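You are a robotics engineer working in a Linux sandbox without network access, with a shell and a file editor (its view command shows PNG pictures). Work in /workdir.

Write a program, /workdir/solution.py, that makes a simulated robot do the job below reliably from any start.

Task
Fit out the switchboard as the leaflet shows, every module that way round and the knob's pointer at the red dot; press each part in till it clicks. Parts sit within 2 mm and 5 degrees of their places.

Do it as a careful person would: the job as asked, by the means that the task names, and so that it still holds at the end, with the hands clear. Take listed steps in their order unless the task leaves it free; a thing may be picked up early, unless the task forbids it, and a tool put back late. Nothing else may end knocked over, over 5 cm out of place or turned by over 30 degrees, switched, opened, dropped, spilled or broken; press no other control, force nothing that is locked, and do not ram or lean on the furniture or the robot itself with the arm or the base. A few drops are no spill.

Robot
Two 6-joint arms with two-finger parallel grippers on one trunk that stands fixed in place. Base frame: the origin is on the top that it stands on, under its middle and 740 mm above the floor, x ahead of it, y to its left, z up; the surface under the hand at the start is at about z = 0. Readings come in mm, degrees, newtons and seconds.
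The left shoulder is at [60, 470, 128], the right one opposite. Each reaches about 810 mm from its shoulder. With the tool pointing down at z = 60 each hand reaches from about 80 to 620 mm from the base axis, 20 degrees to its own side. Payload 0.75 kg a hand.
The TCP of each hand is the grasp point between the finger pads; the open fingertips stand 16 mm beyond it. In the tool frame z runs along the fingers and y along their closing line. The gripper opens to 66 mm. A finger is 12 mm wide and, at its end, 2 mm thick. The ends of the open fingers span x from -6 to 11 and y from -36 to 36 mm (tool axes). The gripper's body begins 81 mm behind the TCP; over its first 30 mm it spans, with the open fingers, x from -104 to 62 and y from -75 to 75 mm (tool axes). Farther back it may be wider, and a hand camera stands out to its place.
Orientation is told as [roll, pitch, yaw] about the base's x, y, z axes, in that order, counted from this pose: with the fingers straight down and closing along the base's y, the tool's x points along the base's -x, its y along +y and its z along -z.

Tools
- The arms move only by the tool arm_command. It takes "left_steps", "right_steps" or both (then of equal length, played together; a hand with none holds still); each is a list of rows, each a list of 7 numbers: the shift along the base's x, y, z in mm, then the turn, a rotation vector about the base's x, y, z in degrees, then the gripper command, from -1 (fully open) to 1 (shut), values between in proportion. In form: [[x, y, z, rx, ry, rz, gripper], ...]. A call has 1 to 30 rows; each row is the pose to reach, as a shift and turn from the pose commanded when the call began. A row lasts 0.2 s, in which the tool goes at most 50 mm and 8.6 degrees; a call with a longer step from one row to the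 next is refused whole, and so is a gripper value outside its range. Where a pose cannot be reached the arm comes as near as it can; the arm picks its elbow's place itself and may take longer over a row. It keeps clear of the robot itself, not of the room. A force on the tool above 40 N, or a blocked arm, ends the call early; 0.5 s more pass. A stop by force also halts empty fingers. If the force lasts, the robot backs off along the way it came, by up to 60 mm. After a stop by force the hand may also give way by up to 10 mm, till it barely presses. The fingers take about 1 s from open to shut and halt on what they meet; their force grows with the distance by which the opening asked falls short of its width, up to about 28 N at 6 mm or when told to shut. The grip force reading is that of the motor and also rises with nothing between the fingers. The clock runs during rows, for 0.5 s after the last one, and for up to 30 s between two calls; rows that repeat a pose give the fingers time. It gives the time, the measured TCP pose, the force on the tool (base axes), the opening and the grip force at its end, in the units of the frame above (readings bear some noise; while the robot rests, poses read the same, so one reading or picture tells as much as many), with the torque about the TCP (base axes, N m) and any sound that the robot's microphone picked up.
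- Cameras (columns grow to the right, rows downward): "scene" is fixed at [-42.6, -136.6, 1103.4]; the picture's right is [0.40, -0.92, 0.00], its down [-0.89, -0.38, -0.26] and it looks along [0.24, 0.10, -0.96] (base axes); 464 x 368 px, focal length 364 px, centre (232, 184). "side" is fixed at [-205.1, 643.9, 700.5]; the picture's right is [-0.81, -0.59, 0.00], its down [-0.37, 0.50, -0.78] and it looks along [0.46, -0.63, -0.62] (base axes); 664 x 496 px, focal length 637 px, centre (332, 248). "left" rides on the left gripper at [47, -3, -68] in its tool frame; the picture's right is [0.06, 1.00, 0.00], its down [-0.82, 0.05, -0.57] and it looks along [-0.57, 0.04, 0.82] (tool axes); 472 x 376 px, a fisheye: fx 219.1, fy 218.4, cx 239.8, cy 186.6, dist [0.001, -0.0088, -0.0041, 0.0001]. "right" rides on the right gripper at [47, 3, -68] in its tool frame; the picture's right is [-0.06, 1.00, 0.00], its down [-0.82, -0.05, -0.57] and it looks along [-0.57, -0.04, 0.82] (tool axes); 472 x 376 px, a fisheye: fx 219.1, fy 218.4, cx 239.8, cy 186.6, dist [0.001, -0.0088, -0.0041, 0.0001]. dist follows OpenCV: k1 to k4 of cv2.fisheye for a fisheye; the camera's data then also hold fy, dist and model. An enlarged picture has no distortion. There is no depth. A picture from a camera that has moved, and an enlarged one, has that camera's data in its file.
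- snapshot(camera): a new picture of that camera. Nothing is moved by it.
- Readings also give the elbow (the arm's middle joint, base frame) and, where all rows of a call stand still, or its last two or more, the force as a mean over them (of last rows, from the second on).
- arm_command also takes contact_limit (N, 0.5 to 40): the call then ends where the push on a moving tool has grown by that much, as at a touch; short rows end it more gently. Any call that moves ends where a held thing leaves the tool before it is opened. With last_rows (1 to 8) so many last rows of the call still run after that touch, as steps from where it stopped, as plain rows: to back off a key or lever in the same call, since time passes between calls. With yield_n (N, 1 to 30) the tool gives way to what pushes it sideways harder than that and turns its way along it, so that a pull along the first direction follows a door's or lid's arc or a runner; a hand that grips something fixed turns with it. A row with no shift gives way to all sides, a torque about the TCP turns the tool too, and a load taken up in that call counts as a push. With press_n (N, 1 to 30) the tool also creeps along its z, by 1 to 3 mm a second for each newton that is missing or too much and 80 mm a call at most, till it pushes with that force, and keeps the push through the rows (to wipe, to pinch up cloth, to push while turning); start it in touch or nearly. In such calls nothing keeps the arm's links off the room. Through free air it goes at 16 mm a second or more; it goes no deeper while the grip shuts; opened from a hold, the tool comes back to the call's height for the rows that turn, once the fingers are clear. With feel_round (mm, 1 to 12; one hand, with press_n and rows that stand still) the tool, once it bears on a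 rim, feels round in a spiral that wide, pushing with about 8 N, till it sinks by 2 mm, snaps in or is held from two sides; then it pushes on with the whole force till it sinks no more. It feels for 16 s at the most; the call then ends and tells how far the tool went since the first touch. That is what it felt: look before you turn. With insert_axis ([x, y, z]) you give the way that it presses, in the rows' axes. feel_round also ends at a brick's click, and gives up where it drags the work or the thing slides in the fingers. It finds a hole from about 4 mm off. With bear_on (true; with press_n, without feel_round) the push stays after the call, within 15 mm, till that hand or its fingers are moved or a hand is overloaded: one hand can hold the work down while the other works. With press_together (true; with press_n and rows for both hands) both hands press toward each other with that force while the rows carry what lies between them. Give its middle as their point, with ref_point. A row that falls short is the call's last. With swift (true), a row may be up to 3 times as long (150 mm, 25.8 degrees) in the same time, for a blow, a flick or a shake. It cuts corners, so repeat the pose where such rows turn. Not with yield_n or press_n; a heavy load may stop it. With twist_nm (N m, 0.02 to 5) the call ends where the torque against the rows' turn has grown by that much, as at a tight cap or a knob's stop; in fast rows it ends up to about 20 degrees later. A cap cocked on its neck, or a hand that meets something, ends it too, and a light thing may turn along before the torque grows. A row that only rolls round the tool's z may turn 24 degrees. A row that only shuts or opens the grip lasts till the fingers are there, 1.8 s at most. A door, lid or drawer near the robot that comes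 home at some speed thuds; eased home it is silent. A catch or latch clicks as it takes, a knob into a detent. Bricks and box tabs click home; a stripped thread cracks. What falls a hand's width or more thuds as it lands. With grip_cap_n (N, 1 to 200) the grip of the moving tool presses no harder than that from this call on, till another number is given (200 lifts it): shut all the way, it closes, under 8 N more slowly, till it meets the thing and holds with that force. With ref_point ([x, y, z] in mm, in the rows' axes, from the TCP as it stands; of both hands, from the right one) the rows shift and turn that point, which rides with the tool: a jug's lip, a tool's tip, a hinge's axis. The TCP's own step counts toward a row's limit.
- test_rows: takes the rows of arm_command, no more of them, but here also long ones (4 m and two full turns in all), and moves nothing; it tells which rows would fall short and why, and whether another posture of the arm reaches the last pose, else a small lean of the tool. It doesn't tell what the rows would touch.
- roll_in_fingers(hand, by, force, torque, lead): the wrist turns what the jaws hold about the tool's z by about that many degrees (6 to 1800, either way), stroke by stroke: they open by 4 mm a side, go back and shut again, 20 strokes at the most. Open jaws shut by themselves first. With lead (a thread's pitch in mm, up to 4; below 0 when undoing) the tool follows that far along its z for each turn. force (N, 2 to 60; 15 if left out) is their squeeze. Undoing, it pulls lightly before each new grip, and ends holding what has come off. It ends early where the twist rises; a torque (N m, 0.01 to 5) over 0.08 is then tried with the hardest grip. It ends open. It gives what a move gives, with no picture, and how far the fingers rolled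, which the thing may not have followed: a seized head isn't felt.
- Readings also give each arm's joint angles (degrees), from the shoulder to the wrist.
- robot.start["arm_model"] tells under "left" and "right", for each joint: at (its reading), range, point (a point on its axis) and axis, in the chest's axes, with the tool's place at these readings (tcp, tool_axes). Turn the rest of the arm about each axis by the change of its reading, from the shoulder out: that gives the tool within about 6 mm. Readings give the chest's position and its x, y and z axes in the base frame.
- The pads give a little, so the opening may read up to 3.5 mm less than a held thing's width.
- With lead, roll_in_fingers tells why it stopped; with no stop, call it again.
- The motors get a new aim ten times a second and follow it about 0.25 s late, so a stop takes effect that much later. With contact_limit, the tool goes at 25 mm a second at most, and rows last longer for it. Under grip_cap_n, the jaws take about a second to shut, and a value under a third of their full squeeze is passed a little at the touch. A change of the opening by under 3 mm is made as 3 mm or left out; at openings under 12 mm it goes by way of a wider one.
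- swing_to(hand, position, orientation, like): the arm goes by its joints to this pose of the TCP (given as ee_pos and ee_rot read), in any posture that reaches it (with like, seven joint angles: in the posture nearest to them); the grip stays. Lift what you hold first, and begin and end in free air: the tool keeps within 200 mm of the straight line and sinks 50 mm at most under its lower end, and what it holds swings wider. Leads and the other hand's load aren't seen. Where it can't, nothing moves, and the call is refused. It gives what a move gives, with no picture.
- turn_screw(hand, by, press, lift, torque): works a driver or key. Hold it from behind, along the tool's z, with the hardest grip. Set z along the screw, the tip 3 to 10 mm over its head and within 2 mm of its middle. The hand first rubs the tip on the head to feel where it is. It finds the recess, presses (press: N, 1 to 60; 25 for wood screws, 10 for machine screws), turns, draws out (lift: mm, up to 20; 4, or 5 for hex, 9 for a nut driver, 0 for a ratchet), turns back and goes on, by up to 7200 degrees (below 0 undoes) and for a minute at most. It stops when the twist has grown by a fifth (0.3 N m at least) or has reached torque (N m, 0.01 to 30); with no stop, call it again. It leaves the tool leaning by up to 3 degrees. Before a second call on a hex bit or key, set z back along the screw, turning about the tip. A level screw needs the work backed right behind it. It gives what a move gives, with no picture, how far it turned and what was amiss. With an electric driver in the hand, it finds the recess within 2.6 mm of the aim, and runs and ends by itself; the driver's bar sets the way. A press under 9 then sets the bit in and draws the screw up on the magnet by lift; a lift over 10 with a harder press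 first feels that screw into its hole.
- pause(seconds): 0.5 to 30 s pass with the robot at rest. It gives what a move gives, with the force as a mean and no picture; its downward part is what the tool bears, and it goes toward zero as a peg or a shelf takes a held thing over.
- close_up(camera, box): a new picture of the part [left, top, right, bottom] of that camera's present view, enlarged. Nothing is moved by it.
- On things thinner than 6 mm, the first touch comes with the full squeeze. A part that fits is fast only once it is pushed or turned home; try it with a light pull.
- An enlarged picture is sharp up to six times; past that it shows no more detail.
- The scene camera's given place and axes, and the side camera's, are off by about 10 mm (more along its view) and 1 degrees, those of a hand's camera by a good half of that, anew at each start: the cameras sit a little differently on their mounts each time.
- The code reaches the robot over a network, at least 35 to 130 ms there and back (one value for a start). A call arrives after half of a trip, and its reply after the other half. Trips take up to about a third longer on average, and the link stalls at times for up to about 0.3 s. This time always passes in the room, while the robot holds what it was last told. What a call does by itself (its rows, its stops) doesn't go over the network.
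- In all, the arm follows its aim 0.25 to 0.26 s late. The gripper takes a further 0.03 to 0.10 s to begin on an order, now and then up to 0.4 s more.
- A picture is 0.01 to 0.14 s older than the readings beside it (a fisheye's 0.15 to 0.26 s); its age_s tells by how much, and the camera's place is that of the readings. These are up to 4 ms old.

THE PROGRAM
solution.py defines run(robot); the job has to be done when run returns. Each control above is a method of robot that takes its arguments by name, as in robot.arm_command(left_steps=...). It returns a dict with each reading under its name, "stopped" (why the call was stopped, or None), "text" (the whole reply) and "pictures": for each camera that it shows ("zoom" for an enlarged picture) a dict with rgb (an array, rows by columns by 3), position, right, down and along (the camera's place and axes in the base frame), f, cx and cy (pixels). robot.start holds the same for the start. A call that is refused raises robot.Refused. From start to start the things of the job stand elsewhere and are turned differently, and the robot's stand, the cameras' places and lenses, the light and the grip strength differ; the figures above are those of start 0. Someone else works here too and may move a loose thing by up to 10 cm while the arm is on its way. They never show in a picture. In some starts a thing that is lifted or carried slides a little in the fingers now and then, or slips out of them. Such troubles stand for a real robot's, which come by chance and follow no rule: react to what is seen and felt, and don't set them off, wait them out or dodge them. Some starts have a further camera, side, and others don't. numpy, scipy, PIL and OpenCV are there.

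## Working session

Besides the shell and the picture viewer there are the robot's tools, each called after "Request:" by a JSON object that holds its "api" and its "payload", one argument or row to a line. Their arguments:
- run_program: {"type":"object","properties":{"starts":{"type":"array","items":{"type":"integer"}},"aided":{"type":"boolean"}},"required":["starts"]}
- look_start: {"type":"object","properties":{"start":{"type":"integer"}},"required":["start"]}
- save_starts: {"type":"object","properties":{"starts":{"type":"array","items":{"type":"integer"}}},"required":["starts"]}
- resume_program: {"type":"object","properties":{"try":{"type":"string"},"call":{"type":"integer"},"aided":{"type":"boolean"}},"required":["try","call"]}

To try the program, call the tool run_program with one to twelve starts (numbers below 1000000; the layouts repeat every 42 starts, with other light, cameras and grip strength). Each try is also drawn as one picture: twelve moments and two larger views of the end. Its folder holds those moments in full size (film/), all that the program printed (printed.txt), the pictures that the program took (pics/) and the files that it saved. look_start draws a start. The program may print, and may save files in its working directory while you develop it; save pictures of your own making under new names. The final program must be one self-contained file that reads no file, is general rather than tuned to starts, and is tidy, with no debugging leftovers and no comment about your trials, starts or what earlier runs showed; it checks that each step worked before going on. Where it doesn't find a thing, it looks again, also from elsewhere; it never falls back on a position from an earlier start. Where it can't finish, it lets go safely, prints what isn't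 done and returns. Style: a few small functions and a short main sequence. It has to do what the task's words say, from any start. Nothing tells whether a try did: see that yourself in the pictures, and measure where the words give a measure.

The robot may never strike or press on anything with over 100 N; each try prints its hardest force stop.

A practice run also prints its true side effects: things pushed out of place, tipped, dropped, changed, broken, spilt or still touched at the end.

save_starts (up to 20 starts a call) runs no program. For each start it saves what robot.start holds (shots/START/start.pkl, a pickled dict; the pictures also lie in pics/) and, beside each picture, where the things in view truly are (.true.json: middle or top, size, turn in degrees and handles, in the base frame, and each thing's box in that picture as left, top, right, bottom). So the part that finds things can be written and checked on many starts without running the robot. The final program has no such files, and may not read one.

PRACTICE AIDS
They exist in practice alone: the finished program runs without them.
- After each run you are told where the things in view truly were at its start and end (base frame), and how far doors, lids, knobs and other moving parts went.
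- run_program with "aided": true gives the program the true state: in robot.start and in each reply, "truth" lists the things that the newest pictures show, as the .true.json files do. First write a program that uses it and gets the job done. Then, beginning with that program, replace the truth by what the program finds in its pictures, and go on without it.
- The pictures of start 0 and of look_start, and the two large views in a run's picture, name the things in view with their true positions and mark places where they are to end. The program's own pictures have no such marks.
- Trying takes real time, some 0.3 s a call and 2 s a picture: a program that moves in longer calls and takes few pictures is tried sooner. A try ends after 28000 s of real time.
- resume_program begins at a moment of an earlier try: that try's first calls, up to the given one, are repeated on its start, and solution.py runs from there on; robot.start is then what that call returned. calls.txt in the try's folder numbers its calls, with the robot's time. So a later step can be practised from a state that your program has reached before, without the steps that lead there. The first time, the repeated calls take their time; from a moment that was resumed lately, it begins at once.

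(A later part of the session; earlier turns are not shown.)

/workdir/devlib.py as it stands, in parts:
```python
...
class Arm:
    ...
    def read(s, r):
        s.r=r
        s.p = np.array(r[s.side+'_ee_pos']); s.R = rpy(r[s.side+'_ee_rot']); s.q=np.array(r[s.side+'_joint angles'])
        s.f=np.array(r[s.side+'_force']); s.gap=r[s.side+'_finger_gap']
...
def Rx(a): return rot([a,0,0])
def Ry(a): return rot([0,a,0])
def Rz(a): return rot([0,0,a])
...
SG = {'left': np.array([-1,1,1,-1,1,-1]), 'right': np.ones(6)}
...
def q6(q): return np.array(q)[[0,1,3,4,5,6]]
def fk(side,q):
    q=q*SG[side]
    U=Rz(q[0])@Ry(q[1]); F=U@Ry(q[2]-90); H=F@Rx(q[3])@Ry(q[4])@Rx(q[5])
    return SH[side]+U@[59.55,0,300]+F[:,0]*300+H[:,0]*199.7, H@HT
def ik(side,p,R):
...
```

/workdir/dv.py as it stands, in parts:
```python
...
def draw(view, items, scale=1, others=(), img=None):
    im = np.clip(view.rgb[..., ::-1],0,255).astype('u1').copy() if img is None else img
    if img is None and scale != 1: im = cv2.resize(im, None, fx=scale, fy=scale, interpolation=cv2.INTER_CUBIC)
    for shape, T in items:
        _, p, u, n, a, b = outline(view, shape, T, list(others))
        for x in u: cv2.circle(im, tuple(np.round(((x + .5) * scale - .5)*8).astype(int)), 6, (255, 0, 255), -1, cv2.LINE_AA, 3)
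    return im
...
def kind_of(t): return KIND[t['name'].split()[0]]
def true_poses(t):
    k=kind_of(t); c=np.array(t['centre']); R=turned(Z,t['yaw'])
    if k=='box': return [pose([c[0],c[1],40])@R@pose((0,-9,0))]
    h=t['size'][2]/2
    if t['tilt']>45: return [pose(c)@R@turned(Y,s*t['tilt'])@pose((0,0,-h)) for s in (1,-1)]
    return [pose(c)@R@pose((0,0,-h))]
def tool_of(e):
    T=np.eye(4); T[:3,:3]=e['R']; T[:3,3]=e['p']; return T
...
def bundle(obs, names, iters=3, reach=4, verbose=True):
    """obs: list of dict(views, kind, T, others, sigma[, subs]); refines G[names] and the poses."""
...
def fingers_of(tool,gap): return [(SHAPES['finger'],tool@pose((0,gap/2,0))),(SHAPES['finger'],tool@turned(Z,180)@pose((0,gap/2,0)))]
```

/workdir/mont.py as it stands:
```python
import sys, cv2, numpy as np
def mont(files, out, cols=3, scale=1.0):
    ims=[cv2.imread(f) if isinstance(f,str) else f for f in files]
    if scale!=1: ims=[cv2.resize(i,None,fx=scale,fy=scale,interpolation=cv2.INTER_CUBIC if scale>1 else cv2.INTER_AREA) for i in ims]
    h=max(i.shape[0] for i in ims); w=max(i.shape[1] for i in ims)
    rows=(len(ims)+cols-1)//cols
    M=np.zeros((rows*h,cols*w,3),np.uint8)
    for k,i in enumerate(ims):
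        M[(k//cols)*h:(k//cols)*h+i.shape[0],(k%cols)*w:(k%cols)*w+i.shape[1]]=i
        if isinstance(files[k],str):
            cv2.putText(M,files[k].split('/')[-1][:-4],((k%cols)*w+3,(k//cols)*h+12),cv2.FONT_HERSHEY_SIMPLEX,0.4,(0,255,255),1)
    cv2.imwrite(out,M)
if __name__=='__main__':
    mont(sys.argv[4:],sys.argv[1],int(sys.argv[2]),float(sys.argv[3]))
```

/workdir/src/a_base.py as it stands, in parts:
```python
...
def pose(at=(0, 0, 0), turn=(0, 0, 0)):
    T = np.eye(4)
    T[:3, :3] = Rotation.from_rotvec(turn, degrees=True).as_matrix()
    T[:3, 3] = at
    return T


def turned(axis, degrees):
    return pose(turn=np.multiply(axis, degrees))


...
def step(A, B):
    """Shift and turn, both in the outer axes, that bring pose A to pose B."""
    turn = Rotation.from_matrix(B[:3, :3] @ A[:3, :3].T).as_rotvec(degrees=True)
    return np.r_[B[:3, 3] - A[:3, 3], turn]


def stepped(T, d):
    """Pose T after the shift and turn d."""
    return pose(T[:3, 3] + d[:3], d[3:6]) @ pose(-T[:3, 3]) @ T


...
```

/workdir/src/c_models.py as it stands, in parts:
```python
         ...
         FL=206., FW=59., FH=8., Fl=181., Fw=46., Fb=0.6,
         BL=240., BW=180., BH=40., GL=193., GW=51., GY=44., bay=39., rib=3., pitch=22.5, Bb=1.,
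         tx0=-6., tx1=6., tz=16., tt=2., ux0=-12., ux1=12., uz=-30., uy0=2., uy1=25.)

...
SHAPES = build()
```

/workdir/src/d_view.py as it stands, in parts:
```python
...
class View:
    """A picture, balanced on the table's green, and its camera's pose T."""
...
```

View /workdir/v/a.png

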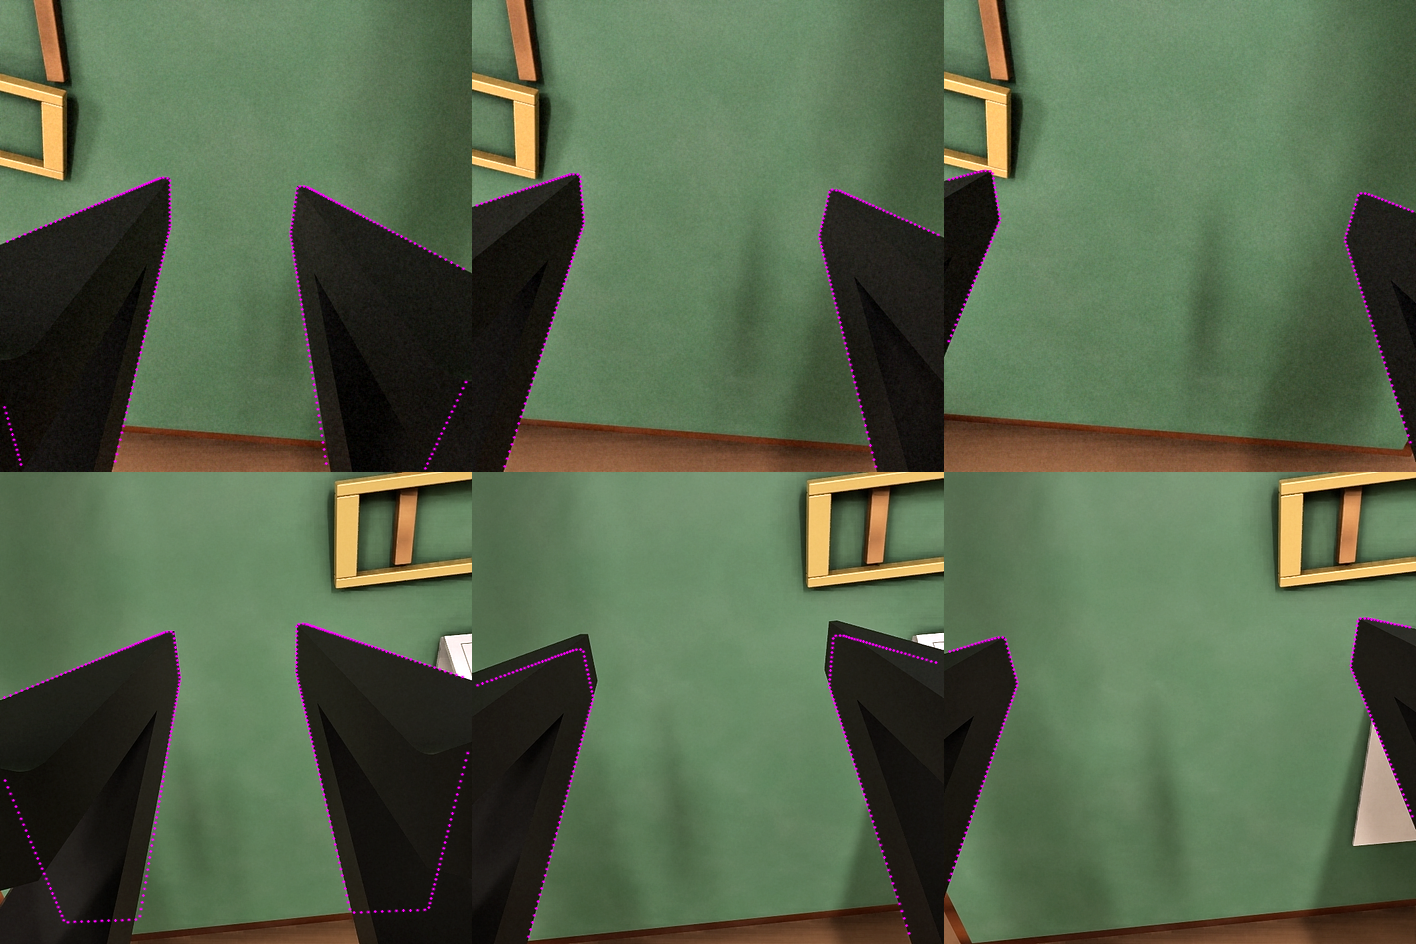

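```bash
cd /workdir; python3 - <<'EOF'
import re
s=open('src/c_models.py').read()
s=s.replace("BL=240., BW=180., BH=40., GL=193., GW=51., GY=44., bay=39., rib=3., pitch=22.5, Bb=1.,","BL=240., BW=176., BH=40., GL=192., GW=50., GY=43., bay=38.8, rib=3.2, pitch=22.5, Bb=1.2,")
s=s.replace("tx0=-6., tx1=6., tz=16., tt=2., ux0=-12., ux1=12., uz=-30., uy0=2., uy1=25.","tx0=-5.05, tx1=5.05, tz=16., tt=1.6, ux0=-17.8, ux1=17.8, uz=-30., uy0=3.25, uy1=13.9")
open('src/c_models.py','w').write(s)
s=open('dv.py').read().replace("pose((0,-9,0))","pose((0,-11,0))"); open('dv.py','w').write(s)
EOF
cat > t3.py <<'EOF'
from dv import *
import devlib as D
from scipy.optimize import least_squares
out={}
for s in (8,21,24):
    L=pickle.load(open(f'runs/008_start{s}/log.pkl','rb'))
    TB=true_poses([t for t in L[0]['truth'] if t['name']=='switch box'][0])[0]
    for side in ('left','right'):
        O=[]; last=TB
        for i,e in enumerate(L):
            if e['tag']=='box' and e['side']==side:
                v=View(e['pic']); fing=fingers_of(tool_of(e),66); best=(0,None)
                for k in range(12):
                    st=last if k==0 else stepped(last,np.r_[np.random.randn(3)*8,0,0,0])
                    T,sh=fit([v],SHAPES['box'],TB,fing,sigma=[50]*3+[20]*3,reaches=(24,16,10,6,4,3,3),start=st)
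                    if sh>best[0]: best=(sh,T)
                    if sh>0.9: break
                sh,T=best
                if sh<0.85: print('bad',s,i,sh); continue
                last=T
                O.append(dict(q=D.q6(e['q']),tool=tool_of(e),cam=TB@inv(T)@v.told,mount=inv(tool_of(e))@v.told,told=v.told,cq=D.ik(side,e['cp'],e['cR']),f=e['f']))
        out[s,side]=(O,TB)
pickle.dump(out,open('calib.pkl','wb'))
O,TB=out[21,'left']
for o in O: print(o['q'], step(o['told'],o['cam']), o['q']-o['cq'])
EOF
python3 t3.py
cat > t4.py <<'EOF'
from dv import *
import devlib as D
from scipy.optimize import least_squares
out=pickle.load(open('calib.pkl','rb'))
def FK(side,q):
    p,R=D.fk(side,q); T=np.eye(4); T[:3,:3]=R; T[:3,3]=p; return T
def torq(side,q):
    # gravity torque shapes
    qq=q*D.SG[side]
    U=D.Rz(qq[0])@D.Ry(qq[1]); F=U@D.Ry(qq[2]-90); W=F@D.Rx(qq[3]); H=W@D.Ry(qq[4])
    e=U@[59.55,0,300]; w=e+F[:,0]*300; m=[(e/2,0.8),(e+F[:,0]*130,0.6),(w,0.2),(w+H[:,0]*90,0.7)]
    g=np.array([0,0,-9.8e-3]); t=lambda o,ax,ms: sum(np.cross(p-o,g*k)@ax for p,k in ms)
    return np.array([0,t(0*e,U[:,1],m),t(e,U[:,1],m[1:]),t(w,F[:,0],m[3:])*D.SG[side][3],t(w,W[:,1],m[3:]),0])
for (s,side),(O,TB) in out.items():
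    for o in O:
        o['qq']=D.ik(side,o['tool'][:3,3],o['tool'][:3,:3]); o['tq']=torq(side,o['qq']); o['sg']=np.clip((o['cq']-o['qq'])/0.2,-1,1)
    for name,use in (('offs',[]),('+sag',['sag']),('+sag+play',['sag','play']),('+sag+scale',['sag','scale']),('all',['sag','play','scale'])):
        def res(x):
            r=[]
            for o in O:
                q=o['qq']+x[:6]+('sag' in use)*x[15:21]*o['tq']+('play' in use)*x[21:27]*o['sg']+('scale' in use)*x[27:33]*(o['qq']-O[0]['qq'])/100
                cam=FK(side,q)@pose(x[6:9],x[9:12])@o['mount']
                B=stepped(TB,np.array([x[12],x[13],0,0,0,x[14]]))
                r.append(step(B@inv(TB)@o['cam'],cam)*[1,1,1,3,3,3])
            return np.r_[np.concatenate(r),x[:6]/5,x[6:9]/5,x[9:12]/1,x[12:15]/0.4,x[15:]/2]
        f=least_squares(res,np.zeros(33)); r=f.fun[:6*len(O)].reshape(-1,6)/[1,1,1,3,3,3]
        print(s,side,name,'rms',r.std(0))
        if name in('offs','all'): print('    off',f.x[:6],'mount',f.x[6:12],'\n    sag',f.x[15:21],'play',f.x[21:27],'scale',f.x[27:33]) if name=='all' else 0
EOF
python3 t4.py
```

```text
bad 21 61 0.8481869
bad 21 73 0.8236395
[58.9 16.3 94.   0.4 69.  31.2] [-4.09  3.93 12.54 -2.5   5.82  4.38] [ 0.06 -0.6  -0.19  0.4   0.09 -0.04]
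[60.8 37.3 55.2 -0.4 87.8 74.4] [ 1.03  3.2  14.78 -3.26  5.93  2.73] [ 0.    0.41 -0.59 -0.4   0.48 -0.13]
[63.2 18.  88.6  0.1 72.7 28.4] [-3.97  5.13 12.06 -2.09  5.87  4.03] [-0.06 -0.87 -0.32  0.1   0.49  0.02]
[  69.3   36.6   54.     0.3   91.6 -117.4] [12.97  9.7   4.38 -1.46  4.84  2.53] [-0.16  1.84 -2.83  0.3   3.18  0.08]
[  56.1   29.7   69.9    0.1   83.5 -134.8] [11.32  9.57  4.76 -2.66  4.34  3.43] [ 0.22  2.18 -1.96  0.1   2.89  0.14]
[  69.8   25.1   77.    -0.6   80.3 -163.1] [11.83  3.5   6.51 -1.92  4.75  3.65] [ 0.15  1.3  -2.03 -0.6   3.13  0.3 ]
[ 65.2  43.   43.6  -1.   96.4 155.8] [ 8.9   0.44 12.97 -2.94  4.97  2.01] [ 0.39  2.83 -2.47 -1.    2.64 -0.1 ]
[70.8 45.4 39.8 -0.3 96.7 61. ] [ 0.96  5.21 15.04 -1.95  6.34  2.03] [ 0.01  0.99  1.67 -0.3  -0.76  0.32]
[66.6 20.8 79.6 -0.4 80.2 60.2] [-2.14  1.93 14.17 -2.21  6.24  3.52] [ 0.29  0.06  0.47 -0.4   0.07  0.3 ]
[  60.1   39.9   51.3   -0.2   91.5 -149. ] [12.84  7.76  6.   -2.66  4.48  2.57] [ 0.19  2.54 -3.12 -0.2   3.28  0.22]
[ 55.2  21.2  81.1   0.9  79.1 -48.8] [ 1.28 13.43  5.4  -2.26  5.4   3.45] [-0.33  0.68 -0.34  0.9   1.06 -0.53]
[67.8 20.3 84.7  0.2 74.3 43.1] [-2.98  4.03 12.97 -1.89  6.15  3.91] [-0.08 -0.94  0.53  0.2  -0.29 -0.02]
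[ 57.8  28.3  66.5   1.   85.9 -51.5] [ 3.73 14.26  5.68 -2.15  5.48  2.76] [-0.25 -0.42  0.23  1.    0.88 -0.22]
[58.7 18.8 83.4  0.6 78.1 11. ] [-3.65  7.66 11.61 -2.35  5.94  3.53] [-0.48  0.14  0.01  0.6   0.15 -0.55]
[ 75.4  30.6  70.  -12.5  72.7 105.3] [ 1.68  0.58 10.33 -1.73  6.1   3.64] [ 0.21 -0.58 -0.27 -0.83  0.92  0.25]
[  51.1   20.6   82.    10.2   71.2 -161.4] [13.12  8.49  8.64 -3.26  4.1   3.69] [ 0.21  1.5  -0.97 -0.86  2.15  1.05]
[ 55.6  30.1  74.3  15.4  74.3 -80.7] [ 6.95 14.    5.31 -2.24  4.85  3.47] [-0.41 -0.28 -0.35  0.63  1.69 -0.26]
[ 63.6  14.1  95.7  -7.3  59.7 -59.9] [ 2.63 16.07  2.79 -1.4   5.19  4.6 ] [-0.53  0.06 -1.72  1.4   2.23 -1.51]
[  63.1   24.    82.6   15.9   65.  -131. ] [14.2  10.79  6.07 -2.04  4.68  4.03] [ 0.08  0.72 -2.33 -0.35  3.13  0.72]
[  62.2   33.    62.7   -3.9   96.2 -139.7] [11.62  6.92  4.04 -2.31  4.61  2.95] [ 0.23  1.27 -3.08 -0.04  3.54 -0.13]
8 left offs rms [0.47 0.74 1.19 0.16 0.06 0.03]
8 left +sag rms [0.52 0.78 0.98 0.18 0.07 0.02]
8 left +sag+play rms [0.48 0.69 0.82 0.15 0.07 0.04]
8 left +sag+scale rms [0.39 0.62 0.99 0.17 0.07 0.03]
8 left all rms [0.35 0.51 0.89 0.14 0.07 0.05]
    off [-0.    0.17  1.8   1.95 -2.25  2.45] mount [ 2.15  0.76  0.86 -0.11 -0.8  -0.1 ] 
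    sag [-0.   -0.15 -0.33 -0.09 -0.3  -0.  ] play [-0.02 -0.08 -0.15 -0.06 -0.2  -0.04] scale [ 0.54  0.64 -1.17 -0.24 -0.95 -0.  ]
8 right offs rms [0.39 0.22 0.28 0.07 0.12 0.04]
8 right +sag rms [0.38 0.21 0.28 0.06 0.12 0.03]
8 right +sag+play rms [0.39 0.2  0.28 0.06 0.12 0.03]
8 right +sag+scale rms [0.38 0.2  0.27 0.06 0.12 0.03]
8 right all rms [0.38 0.2  0.27 0.06 0.12 0.03]
    off [-1.38 -0.13  0.22  2.29  1.75  1.  ] mount [-0.16 -0.07 -6.86  0.5  -0.38  0.04] 
    sag [ 0.    0.02 -0.17 -0.16  0.11 -0.  ] play [ 0.02  0.    0.    0.02 -0.02  0.  ] scale [-0.1  -0.26 -0.1   0.1  -0.22 -0.01]
21 left offs rms [0.44 0.43 0.57 0.08 0.08 0.07]
21 left +sag rms [0.42 0.39 0.58 0.08 0.08 0.07]
21 left +sag+play rms [0.39 0.33 0.56 0.08 0.08 0.06]
21 left +sag+scale rms [0.33 0.34 0.58 0.08 0.08 0.09]
21 left all rms [0.3  0.27 0.56 0.08 0.08 0.06]
    off [-2.43 -0.74  0.39  5.92  0.87  0.28] mount [ 7.35 -1.69 -4.32  0.38  0.66 -0.01] 
    sag [ 0.    0.02 -0.04  0.1  -0.17  0.  ] play [-0.03  0.03  0.01 -0.02  0.   -0.11] scale [ 0.5  -0.71 -0.59 -0.15 -0.76 -0.  ]
21 right offs rms [0.24 0.29 0.75 0.1  0.05 0.06]
21 right +sag rms [0.23 0.3  0.7  0.1  0.05 0.07]
21 right +sag+play rms [0.22 0.31 0.63 0.11 0.05 0.06]
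21 right +sag+scale rms [0.23 0.29 0.69 0.1  0.05 0.07]
21 right all rms [0.22 0.3  0.62 0.1  0.05 0.06]
    off [ 0.47  0.27 -1.22 -0.65 -1.14  3.84] mount [ 1.39  2.13  6.47  0.86 -0.44  0.15] 
    sag [-0.   -0.04  0.53 -0.03 -1.02 -0.  ] play [ 0.01  0.03 -0.03  0.03 -0.02  0.01] scale [ 0.09  0.32 -0.17  0.02 -0.47 -0.  ]
24 left offs rms [0.56 0.66 0.43 0.09 0.16 0.07]
24 left +sag rms [0.55 0.64 0.37 0.11 0.16 0.07]
24 left +sag+play rms [0.52 0.63 0.36 0.11 0.16 0.08]
24 left +sag+scale rms [0.45 0.39 0.4  0.11 0.16 0.09]
24 left all rms [0.43 0.4  0.39 0.11 0.16 0.08]
    off [-0.75 -0.52  0.58  3.52 -1.52 -2.42] mount [ 2.02 -3.08  0.61  0.29 -0.24  0.1 ] 
    sag [ 0.   -0.07  0.02  0.03 -0.11  0.  ] play [-0.01 -0.   -0.01 -0.   -0.03 -0.05] scale [ 0.79 -0.37 -1.23  0.03 -1.05  0.01]
24 right offs rms [0.4  0.42 0.52 0.06 0.1  0.08]
24 right +sag rms [0.39 0.36 0.43 0.06 0.12 0.07]
24 right +sag+play rms [0.36 0.39 0.34 0.06 0.1  0.05]
24 right +sag+scale rms [0.29 0.25 0.45 0.05 0.11 0.08]
24 right all rms [0.28 0.26 0.35 0.06 0.1  0.06]
    off [ 0.48  0.38  0.02 -1.74  0.36  0.48] mount [ 3.27 -2.2  -2.2   0.37  0.2   0.02] 
    sag [ 0.    0.05 -0.24 -0.17 -0.01 -0.  ] play [-0.03 -0.04 -0.03 -0.05 -0.05 -0.08] scale [-0.63 -0.5   0.63  0.08  0.35  0.  ]
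```

```bash
cd /workdir; cat > t5.py <<'EOF'
from dv import *
import devlib as D
out=pickle.load(open('calib.pkl','rb'))
for k in [(8,'left'),(24,'right')]:
    O,TB=out[k]; print(k)
    for o in sorted(O,key=lambda o:o['q'][5]):
        p,R=D.fk(k[1],o['cq']); print(o['q'],o['q']-o['cq'],o['tool'][:3,3]-p,o['f'])
EOF
python3 t5.py
cat > t6.py <<'EOF'
from dv import *
import devlib as D
from scipy.optimize import least_squares
out=pickle.load(open('calib.pkl','rb'))
def FK(side,q):
    p,R=D.fk(side,q); T=np.eye(4); T[:3,:3]=R; T[:3,3]=p; return T
cal={}
for (s,side),(O,TB) in out.items():
    for o in O: o['qq']=D.ik(side,o['tool'][:3,3],o['tool'][:3,:3])
    def res(x):
        r=[step(stepped(TB,np.array([x[12],x[13],0,0,0,x[14]]))@inv(TB)@o['cam'],FK(side,o['qq']+x[:6])@pose(x[6:9],x[9:12])@o['mount'])*[1,1,1,3,3,3] for o in O]
        return np.r_[np.concatenate(r),x[:6]/3,x[6:9]/5,x[9:12]/1,x[12:15]/0.3]
    cal[s,side]=least_squares(res,np.zeros(15)).x
obs=[]; ims=[]
for s in (8,21,24):
    L=pickle.load(open(f'runs/008_start{s}/log.pkl','rb'))
    for i,e in enumerate(L):
        if e['tag'] in('partz','part'):
            k=kind_of(e['thing'])
            if (k=='frame')!=(e['tag']=='part'): continue
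            x=cal[s,e['side']]; v=View(e['pic']); tool=tool_of(e); true=FK(e['side'],D.ik(e['side'],e['p'],e['R'])+x[:6])
            v.T=true@pose(x[6:9],x[9:12])@inv(tool)@v.told
            fing=fingers_of(true,66); best=(0,None,None)
            for T0 in true_poses(e['thing']):
              for a in ([0] if k!='frame' else [-9,0,9]):
                T,sh=fit([v],SHAPES[k],T0,fing,sigma=(5,5,5,5,5,5),reaches=(24,16,10,6,4,4),start=T0@turned(X,a))
                if sh>best[0]: best=(sh,T,T0)
            sh,T,T0=best
            if T is None: continue
            print(s,k,round(sh,2),step(T0,T))
            if sh>0.4: obs.append(dict(views=[v],kind=k,T=T,T0=T0,others=fing,sigma=[3,3,3,5,5,5],tag=(s,i)))
pickle.dump([{**o,'others':[P for _,P in o['others']]} for o in obs],open('pobs.pkl','wb'))
pickle.dump(cal,open('cal.pkl','wb'))
EOF
sed -i 's/^pickle.dump(\[{/exec(open("t6b.py").read())\n#/' t6.py
cat > t6b.py <<'EOF'
sel=lambda *k:[o for o in obs if o['kind'] in k]
for reach in (10,4):
  bundle(sel('light','power','bell'),'bw bl bh cw ch cb bb rw rl rz rt mw ml my'.split(),3,reach)
  bundle(sel('socket'),'s0y s0r s1x s1y s1r s2x s2y s2r'.split(),2,reach)
  bundle(sel('fuse'),'fw fl fy fh fdy fdr'.split(),3,reach*2)
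  bundle(sel('regulator'),'rr ra rdr rbr'.split(),3,reach*2)
  bundle(sel('knob'),'kr kr0 kw k0 k1'.split(),2,reach)
  bundle(sel('frame'),'FW Fl Fw FH'.split(),2,reach)
ims=[];seen={}
for o in obs:
    seen[o['kind']]=seen.get(o['kind'],0)+1
    if seen[o['kind']]<=2: ims.append(draw(o['views'][0],[(SHAPES[o['kind']],o['T'])],others=o['others']))
mont(ims[:16],'v/a.png',4)
EOF
python3 t6.py | grep -v '^sd' | tail -62
```

```text
(8, 'left')
[  65.2   22.3   75.9   -0.6   83.3 -148.1] [ 0.37  0.08 -1.12 -0.6   2.53 -3.3 ] [-2.4   3.56  5.22] [ 2.  -2.7  3.6]
[  68.9   37.9   56.2   -0.3   89.8 -140.3] [ 0.17  3.15 -2.8  -0.3   3.54  0.1 ] [ -0.87   2.11 -14.27] [  6.1 -17.5   2.8]
[  71.1   30.8   66.7   -2.3   94.9 -134.1] [-0.12  0.58 -1.64 -0.12  2.8  -3.74] [-0.13  2.95  4.69] [ 0.7 -3.2  4. ]
[  65.4   26.1   74.5    0.    82.2 -125.6] [-0.03  1.7  -2.44  0.    3.54 -0.2 ] [-0.9   1.34 -1.59] [ 3.2 -8.8  2.8]
[  78.2   37.9   51.6    0.2   92.9 -108.4] [-0.18  2.17 -3.53  0.2   3.76  0.15] [ 0.59  0.88 -1.23] [ 1.9 -7.3  3.9]
[ 70.2  30.7  71.8   0.9  78.5 -65.7] [-0.59 -0.35 -0.49  0.9   1.84 -4.26] [0.14 4.44 5.  ] [ 1.1 -2.9  4.2]
[ 75.1  13.1  97.5  -9.3  60.8 -51.4] [-0.44 -0.56 -0.47  1.7   1.67 -5.34] [-2.13  3.18  4.65] [-0.5 -2.1  3.7]
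[ 67.   27.6  69.3   1.3  85.1 -42.5] [-0.47  1.58 -1.39  1.3   1.81 -0.64] [-0.98  0.02 -6.72] [  5.2 -10.9   2.1]
[ 65.4  18.1  85.    1.2  78.2 -39. ] [-0.38  0.48 -0.87  1.2   1.69 -0.98] [-2.12  1.21  0.88] [ 2.5 -6.4  2.8]
[69.2 15.9 87.1  0.9 77.  17.6] [-0.48 -0.89  0.89  0.9  -0.01 -4.45] [-0.78  3.86  1.65] [ 1.7 -5.1  2.9]
[69.3 10.2 95.2 10.3 77.7 21.2] [-0.57 -1.01  0.77  0.62  0.07 -3.9 ] [0.56 3.82 3.82] [ 2.2 -3.3  3.6]
[ 79.1  19.6  93.4 -30.2  49.8  25. ] [-0.35 -1.5   0.74  1.36 -0.09 -5.26] [-1.09  3.8   7.15] [ 1.5 -2.3  3.7]
[73.9 17.  90.4  0.2 71.8 39.1] [-0.01 -1.16  0.39  0.2  -0.03  0.07] [-0.87  0.98  6.98] [ 1.4 -2.1  3. ]
[69.6 13.7 97.2  0.3 68.  42.1] [-0.29 -1.46  0.4   0.3  -0.04 -0.19] [0.78 1.52 8.01] [ 1.6 -2.2  3.2]
[72.6 45.5 45.8  0.4 90.6 44.1] [-0.14  0.97  1.72  0.4  -0.8  -0.27] [ -0.76   3.36 -17.84] [  6.7 -20.    2.6]
[75.9 15.9 96.5 -5.5 61.9 66.1] [ 0.09 -1.6   1.23  0.02 -0.52 -3.66] [-1.32  3.36  6.45] [ 0.8 -2.1  5. ]
[69.9 34.1 60.1 -0.7 85.7 83.6] [ 0.24 -0.55  0.4  -0.7   0.05  0.21] [-0.12  1.34  3.03] [ 1.7 -3.   3.3]
[ 63.2  43.   44.   15.3  94.  106.8] [ 0.39 -0.14  1.93 -0.92 -0.48 -3.54] [-2.78  3.71 -9.13] [  7.5 -13.7   3.9]
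[ 69.2  45.6  48.7  -1.4  90.  160. ] [ 0.43  0.75  3.36 -1.4   0.19 -3.5 ] [ -3.94  13.02 -24.18] [ 0.4 -1.  -4.3]
[ 73.8  41.1  46.2  -1.3  94.9 164.6] [ 0.31  1.93 -1.66 -1.3   1.93  0.02] [ 1.05  1.48 -9.49] [  5.  -13.5   3.1]
(24, 'right')
[  64.3   23.9   73.4   -0.9   86.  -167.5] [ 0.33  2.24 -2.32 -0.9   3.37  0.38] [-0.37 -1.44 -5.94] [ 6.  12.4  2.4]
[  63.    37.6   61.2   -0.9   83.9 -158.9] [ 0.37  1.24 -1.81 -0.9   3.27  0.49] [-2.63 -3.88 -1.84] [5.  8.6 3.2]
[  61.9   33.4   66.9   -0.7   81.1 -151.6] [ 0.35  0.37 -2.75 -0.7   3.78  0.33] [-1.04 -0.9  10.4 ] [1.1 3.  4.7]
[  72.4   31.5   70.3    0.2   80.6 -119.2] [-0.12  1.11 -2.91  0.2   4.2  -0.17] [-0.08 -1.87  5.75] [2.  5.4 3.3]
[ 55.8  39.9  60.5  28.2  86.8 -68.9] [-0.41  0.57 -2.27  0.8   3.    0.59] [-0.07 -0.52  9.01] [1.9 2.9 4.1]
[ 57.5  22.6  81.1   1.1  77.1 -68.2] [-0.58 -0.31 -1.5   1.1   2.61 -0.62] [-0.4  -1.83  9.65] [1.1 3.4 4. ]
[ 59.6  20.5  80.6  23.4  78.7 -57.5] [-0.35 -0.57 -0.64  0.62  2.12 -0.  ] [-1.96 -3.77  9.19] [-0.6  1.3  2.7]
[ 66.8  31.5  63.8   1.2  85.9 -54.7] [-0.44  0.48 -1.77  1.2   2.49 -0.45] [-0.68 -1.7   5.1 ] [3.3 6.2 4.1]
[ 75.4  13.9  97.9 -10.8  65.6 -31. ] [-0.67 -1.39 -0.55  2.15  2.03 -2.23] [-1.98 -3.31 11.6 ] [0.9 3.1 4.6]
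[ 64.1  27.1  75.    1.3  78.3 -22.9] [-0.45 -0.03 -1.3   1.3   1.72 -0.71] [-0.64  0.13  6.9 ] [2.2 4.7 2.8]
[64.5 39.4 52.4  1.1 89.6  1.9] [-0.26  0.63  0.77  1.1  -0.    0.03] [ -2.57  -2.26 -10.11] [ 7.6 16.1  2.2]
[66.5 31.7 58.1  1.1 90.2  4.5] [-0.47 -0.39 -0.53  1.1   0.93 -0.7 ] [-0.44 -1.29  6.29] [2.4 5.2 4.7]
[ 80.5  37.8  63.1 -17.9  63.6  36.7] [-0.15 -1.31  0.82  0.87 -0.28 -0.99] [-1.04 -1.97  7.21] [-0.2  4.8  3.3]
[60.6 21.9 84.   0.4 73.2 39.8] [ 0.04 -1.23 -0.16  0.4   0.49 -0.09] [-0.93  0.43 10.07] [1.2 2.2 4. ]
[67.3 27.2 71.5  0.4 80.4 44.6] [-0.18 -1.56  0.81  0.4  -0.15 -0.54] [-1.12 -2.23  9.3 ] [1.  2.2 4.7]
[ 67.9  32.   63.7 -17.2  93.5  71.5] [ 0.16 -1.17  0.23 -0.24 -0.05 -0.57] [-0.05 -0.51  9.31] [1.5 3.5 4.3]
[65.4 16.8 93.2 -0.5 68.8 78.4] [ 0.24 -1.7   0.57 -0.5  -0.07  0.01] [-1.18 -1.57  9.77] [1.5 2.7 3.4]
[ 73.3  25.9  74.1  -1.2  80.6 109.7] [ 0.51  0.22 -0.51 -1.2   0.9   0.66] [-0.5  -0.91  0.97] [2.8 8.6 3.5]
[ 71.7  14.3  86.6  -1.2  80.4 126.1] [ 0.73  0.66 -0.96 -1.2   1.6   0.9 ] [-1.47 -0.5   0.29] [3.9 9.2 2.9]
[ 60.4  33.2  65.2  18.3  82.7 136.5] [ 0.62  1.28 -1.61 -1.83  1.93  1.68] [-0.57 -1.13 -4.88] [ 6.5 11.9  2.2]
8 socket 0.03 [-0.22 -0.11  0.09  0.1  -0.09  0.04]
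8 power 0.56 [-2.56  2.13  2.85 -0.2  -0.42 -1.59]
8 knob 0.85 [-4.33  0.58  2.34  0.51 -0.78  0.97]
8 frame 0.93 [-3.37 -0.43 -1.    1.14  4.15 -1.21]
21 light 0.47 [-1.65  0.07  1.59  0.93 -0.36  0.2 ]
21 light 0.59 [-1.34 -0.34  0.2   1.5  -1.63  0.43]
21 regulator 0.81 [-2.97 -0.79  0.92  0.86  0.06  0.81]
21 power 0.68 [-1.25 -1.32  1.24 -0.05  1.23  0.18]
21 socket 0.68 [-0.89 -0.07  1.28  0.83 -1.03  0.78]
21 frame 0.91 [-2.11 -0.38 -0.32  0.67  0.04  0.82]
21 light 0.83 [ 0.42 -0.33  0.62  1.64  0.26  0.45]
21 bell 0.77 [-0.73 -0.33 -0.33 -0.54  2.47 -0.4 ]
21 light 0.83 [-0.56 -0.98  1.71 -0.34  0.64  0.1 ]
21 fuse 0.73 [-0.69 -1.32 -1.86 -0.72  1.7   0.91]
21 socket 0.77 [-0.34 -0.91  1.88 -0.18  0.61  0.45]
21 power 0.64 [ 4.35 -3.12  2.39 -2.15 -0.25  0.58]
21 knob 0.79 [ 0.1   2.71  5.11 -0.44  0.34  0.49]
21 frame 0.95 [ 0.2   0.87 -1.77  0.36 -1.34  0.68]
24 light 0.79 [ 0.28 -0.14  0.25 -1.75  2.84  0.22]
24 light 0.75 [ 1.98  3.13 -0.99  2.58  1.56  0.73]
24 light 0.64 [ 2.92  3.73 -1.98  0.09 -0.65  0.21]
24 regulator 0.75 [ 2.67  1.7  -2.94  1.03  0.48  0.27]
24 power 0.57 [ 2.45  0.93 -0.76  2.34  0.85 -0.41]
24 socket 0.87 [ 1.97  2.67 -0.16 -0.21 -0.95 -0.44]
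24 frame 0.75 [-0.27 -0.95  1.25 -0.61  3.99  0.18]
24 light 0.78 [ 0.99  1.22  3.08  0.75 -0.49 -0.53]
24 bell 0.43 [ 3.33  0.99  0.47 -0.67 -0.22  0.62]
24 light 0.75 [ 2.22  0.8   0.12 -0.08 -0.4   0.31]
24 socket 0.07 [ 0.36 -0.06  0.12 -0.01  0.14 -0.27]
24 power 0.78 [-0.47  1.67  0.88 -2.44 -2.06  0.11]
24 knob 0.81 [ 1.58 -0.35  5.39 -0.92 -0.39 -1.41]
24 frame 0.8 [ 1.84 -0.13  0.89  0.01  0.1  -0.3 ]
res 0.516 bw=4.96 bl=37.24 bh=19.57 cw=0.39 ch=28.17 cb=0.83 bb=0.08 rw=15.55 rl=38.25 rz=28.52 rt=4.31 mw=10.44 ml=4.86 my=14.03
res 0.41 bw=4.97 bl=37.05 bh=19.43 cw=0.39 ch=28.26 cb=0.91 bb=0.08 rw=14.99 rl=38.20 rz=28.76 rt=4.39 mw=10.33 ml=4.66 my=14.70
res 0.296 bw=4.99 bl=37.11 bh=19.48 cw=0.41 ch=28.38 cb=0.92 bb=0.29 rw=14.89 rl=38.27 rz=28.90 rt=4.31 mw=10.32 ml=4.59 my=14.82
res 0.334 s0y=11.41 s0r=4.12 s1x=8.14 s1y=-0.01 s1r=2.19 s2x=9.46 s2y=-10.45 s2r=2.94
res 0.233 s0y=11.46 s0r=4.12 s1x=8.16 s1y=0.05 s1r=2.25 s2x=9.45 s2y=-10.38 s2r=2.95
res 1.092 fw=31.84 fl=20.73 fy=-6.51 fh=-0.70 fdy=13.78 fdr=3.89
res 0.953 fw=31.84 fl=20.73 fy=-6.51 fh=-0.70 fdy=13.98 fdr=4.05
res 0.828 fw=31.84 fl=20.73 fy=-6.51 fh=-0.70 fdy=13.98 fdr=4.10
res 0.219 rr=18.07 ra=170.98 rdr=1.97 rbr=0.91
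res 0.205 rr=18.53 ra=171.47 rdr=2.56 rbr=0.96
res 0.44 rr=18.73 ra=171.66 rdr=2.96 rbr=0.98
res 0.423 kr=12.79 kr0=13.00 kw=2.40 k0=2.40 k1=12.27
res 0.278 kr=12.87 kr0=13.00 kw=2.46 k0=2.29 k1=12.62
res 0.259 FW=58.79 Fl=182.53 Fw=46.99 FH=7.90
res 0.165 FW=58.80 Fl=183.32 Fw=47.29 FH=7.98
res 0.298 bw=4.94 bl=37.20 bh=19.53 cw=0.45 ch=28.43 cb=0.84 bb=0.36 rw=14.85 rl=38.24 rz=28.99 rt=4.25 mw=10.30 ml=4.57 my=14.82
res 0.282 bw=4.92 bl=37.24 bh=19.56 cw=0.47 ch=28.46 cb=0.81 bb=0.38 rw=14.85 rl=38.23 rz=29.03 rt=4.22 mw=10.29 ml=4.57 my=14.82
res 0.29 bw=4.88 bl=37.26 bh=19.57 cw=0.48 ch=28.48 cb=0.80 bb=0.42 rw=14.85 rl=38.22 rz=29.05 rt=4.19 mw=10.28 ml=4.57 my=14.82
res 0.147 s0y=11.46 s0r=4.12 s1x=8.15 s1y=0.04 s1r=2.25 s2x=9.45 s2y=-10.39 s2r=2.95
res 0.157 s0y=11.46 s0r=4.12 s1x=8.15 s1y=0.04 s1r=2.25 s2x=9.44 s2y=-10.39 s2r=2.95
res 0.789 fw=31.84 fl=20.73 fy=-6.51 fh=-0.70 fdy=14.00 fdr=4.07
res 0.158 fw=31.84 fl=20.73 fy=-6.51 fh=-0.70 fdy=13.96 fdr=4.15
res 0.076 fw=31.84 fl=20.73 fy=-6.51 fh=-0.70 fdy=14.01 fdr=4.17
res 0.383 rr=18.67 ra=171.55 rdr=3.07 rbr=0.96
res 0.237 rr=18.62 ra=171.36 rdr=3.22 rbr=0.96
res 0.222 rr=18.59 ra=171.19 rdr=3.37 rbr=0.97
res 0.109 kr=12.88 kr0=13.00 kw=2.46 k0=2.24 k1=12.56
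res 0.11 kr=12.87 kr0=13.00 kw=2.46 k0=2.23 k1=12.72
res 0.166 FW=58.72 Fl=182.67 Fw=47.34 FH=8.38
res 0.131 FW=58.70 Fl=182.36 Fw=47.32 FH=8.41
```

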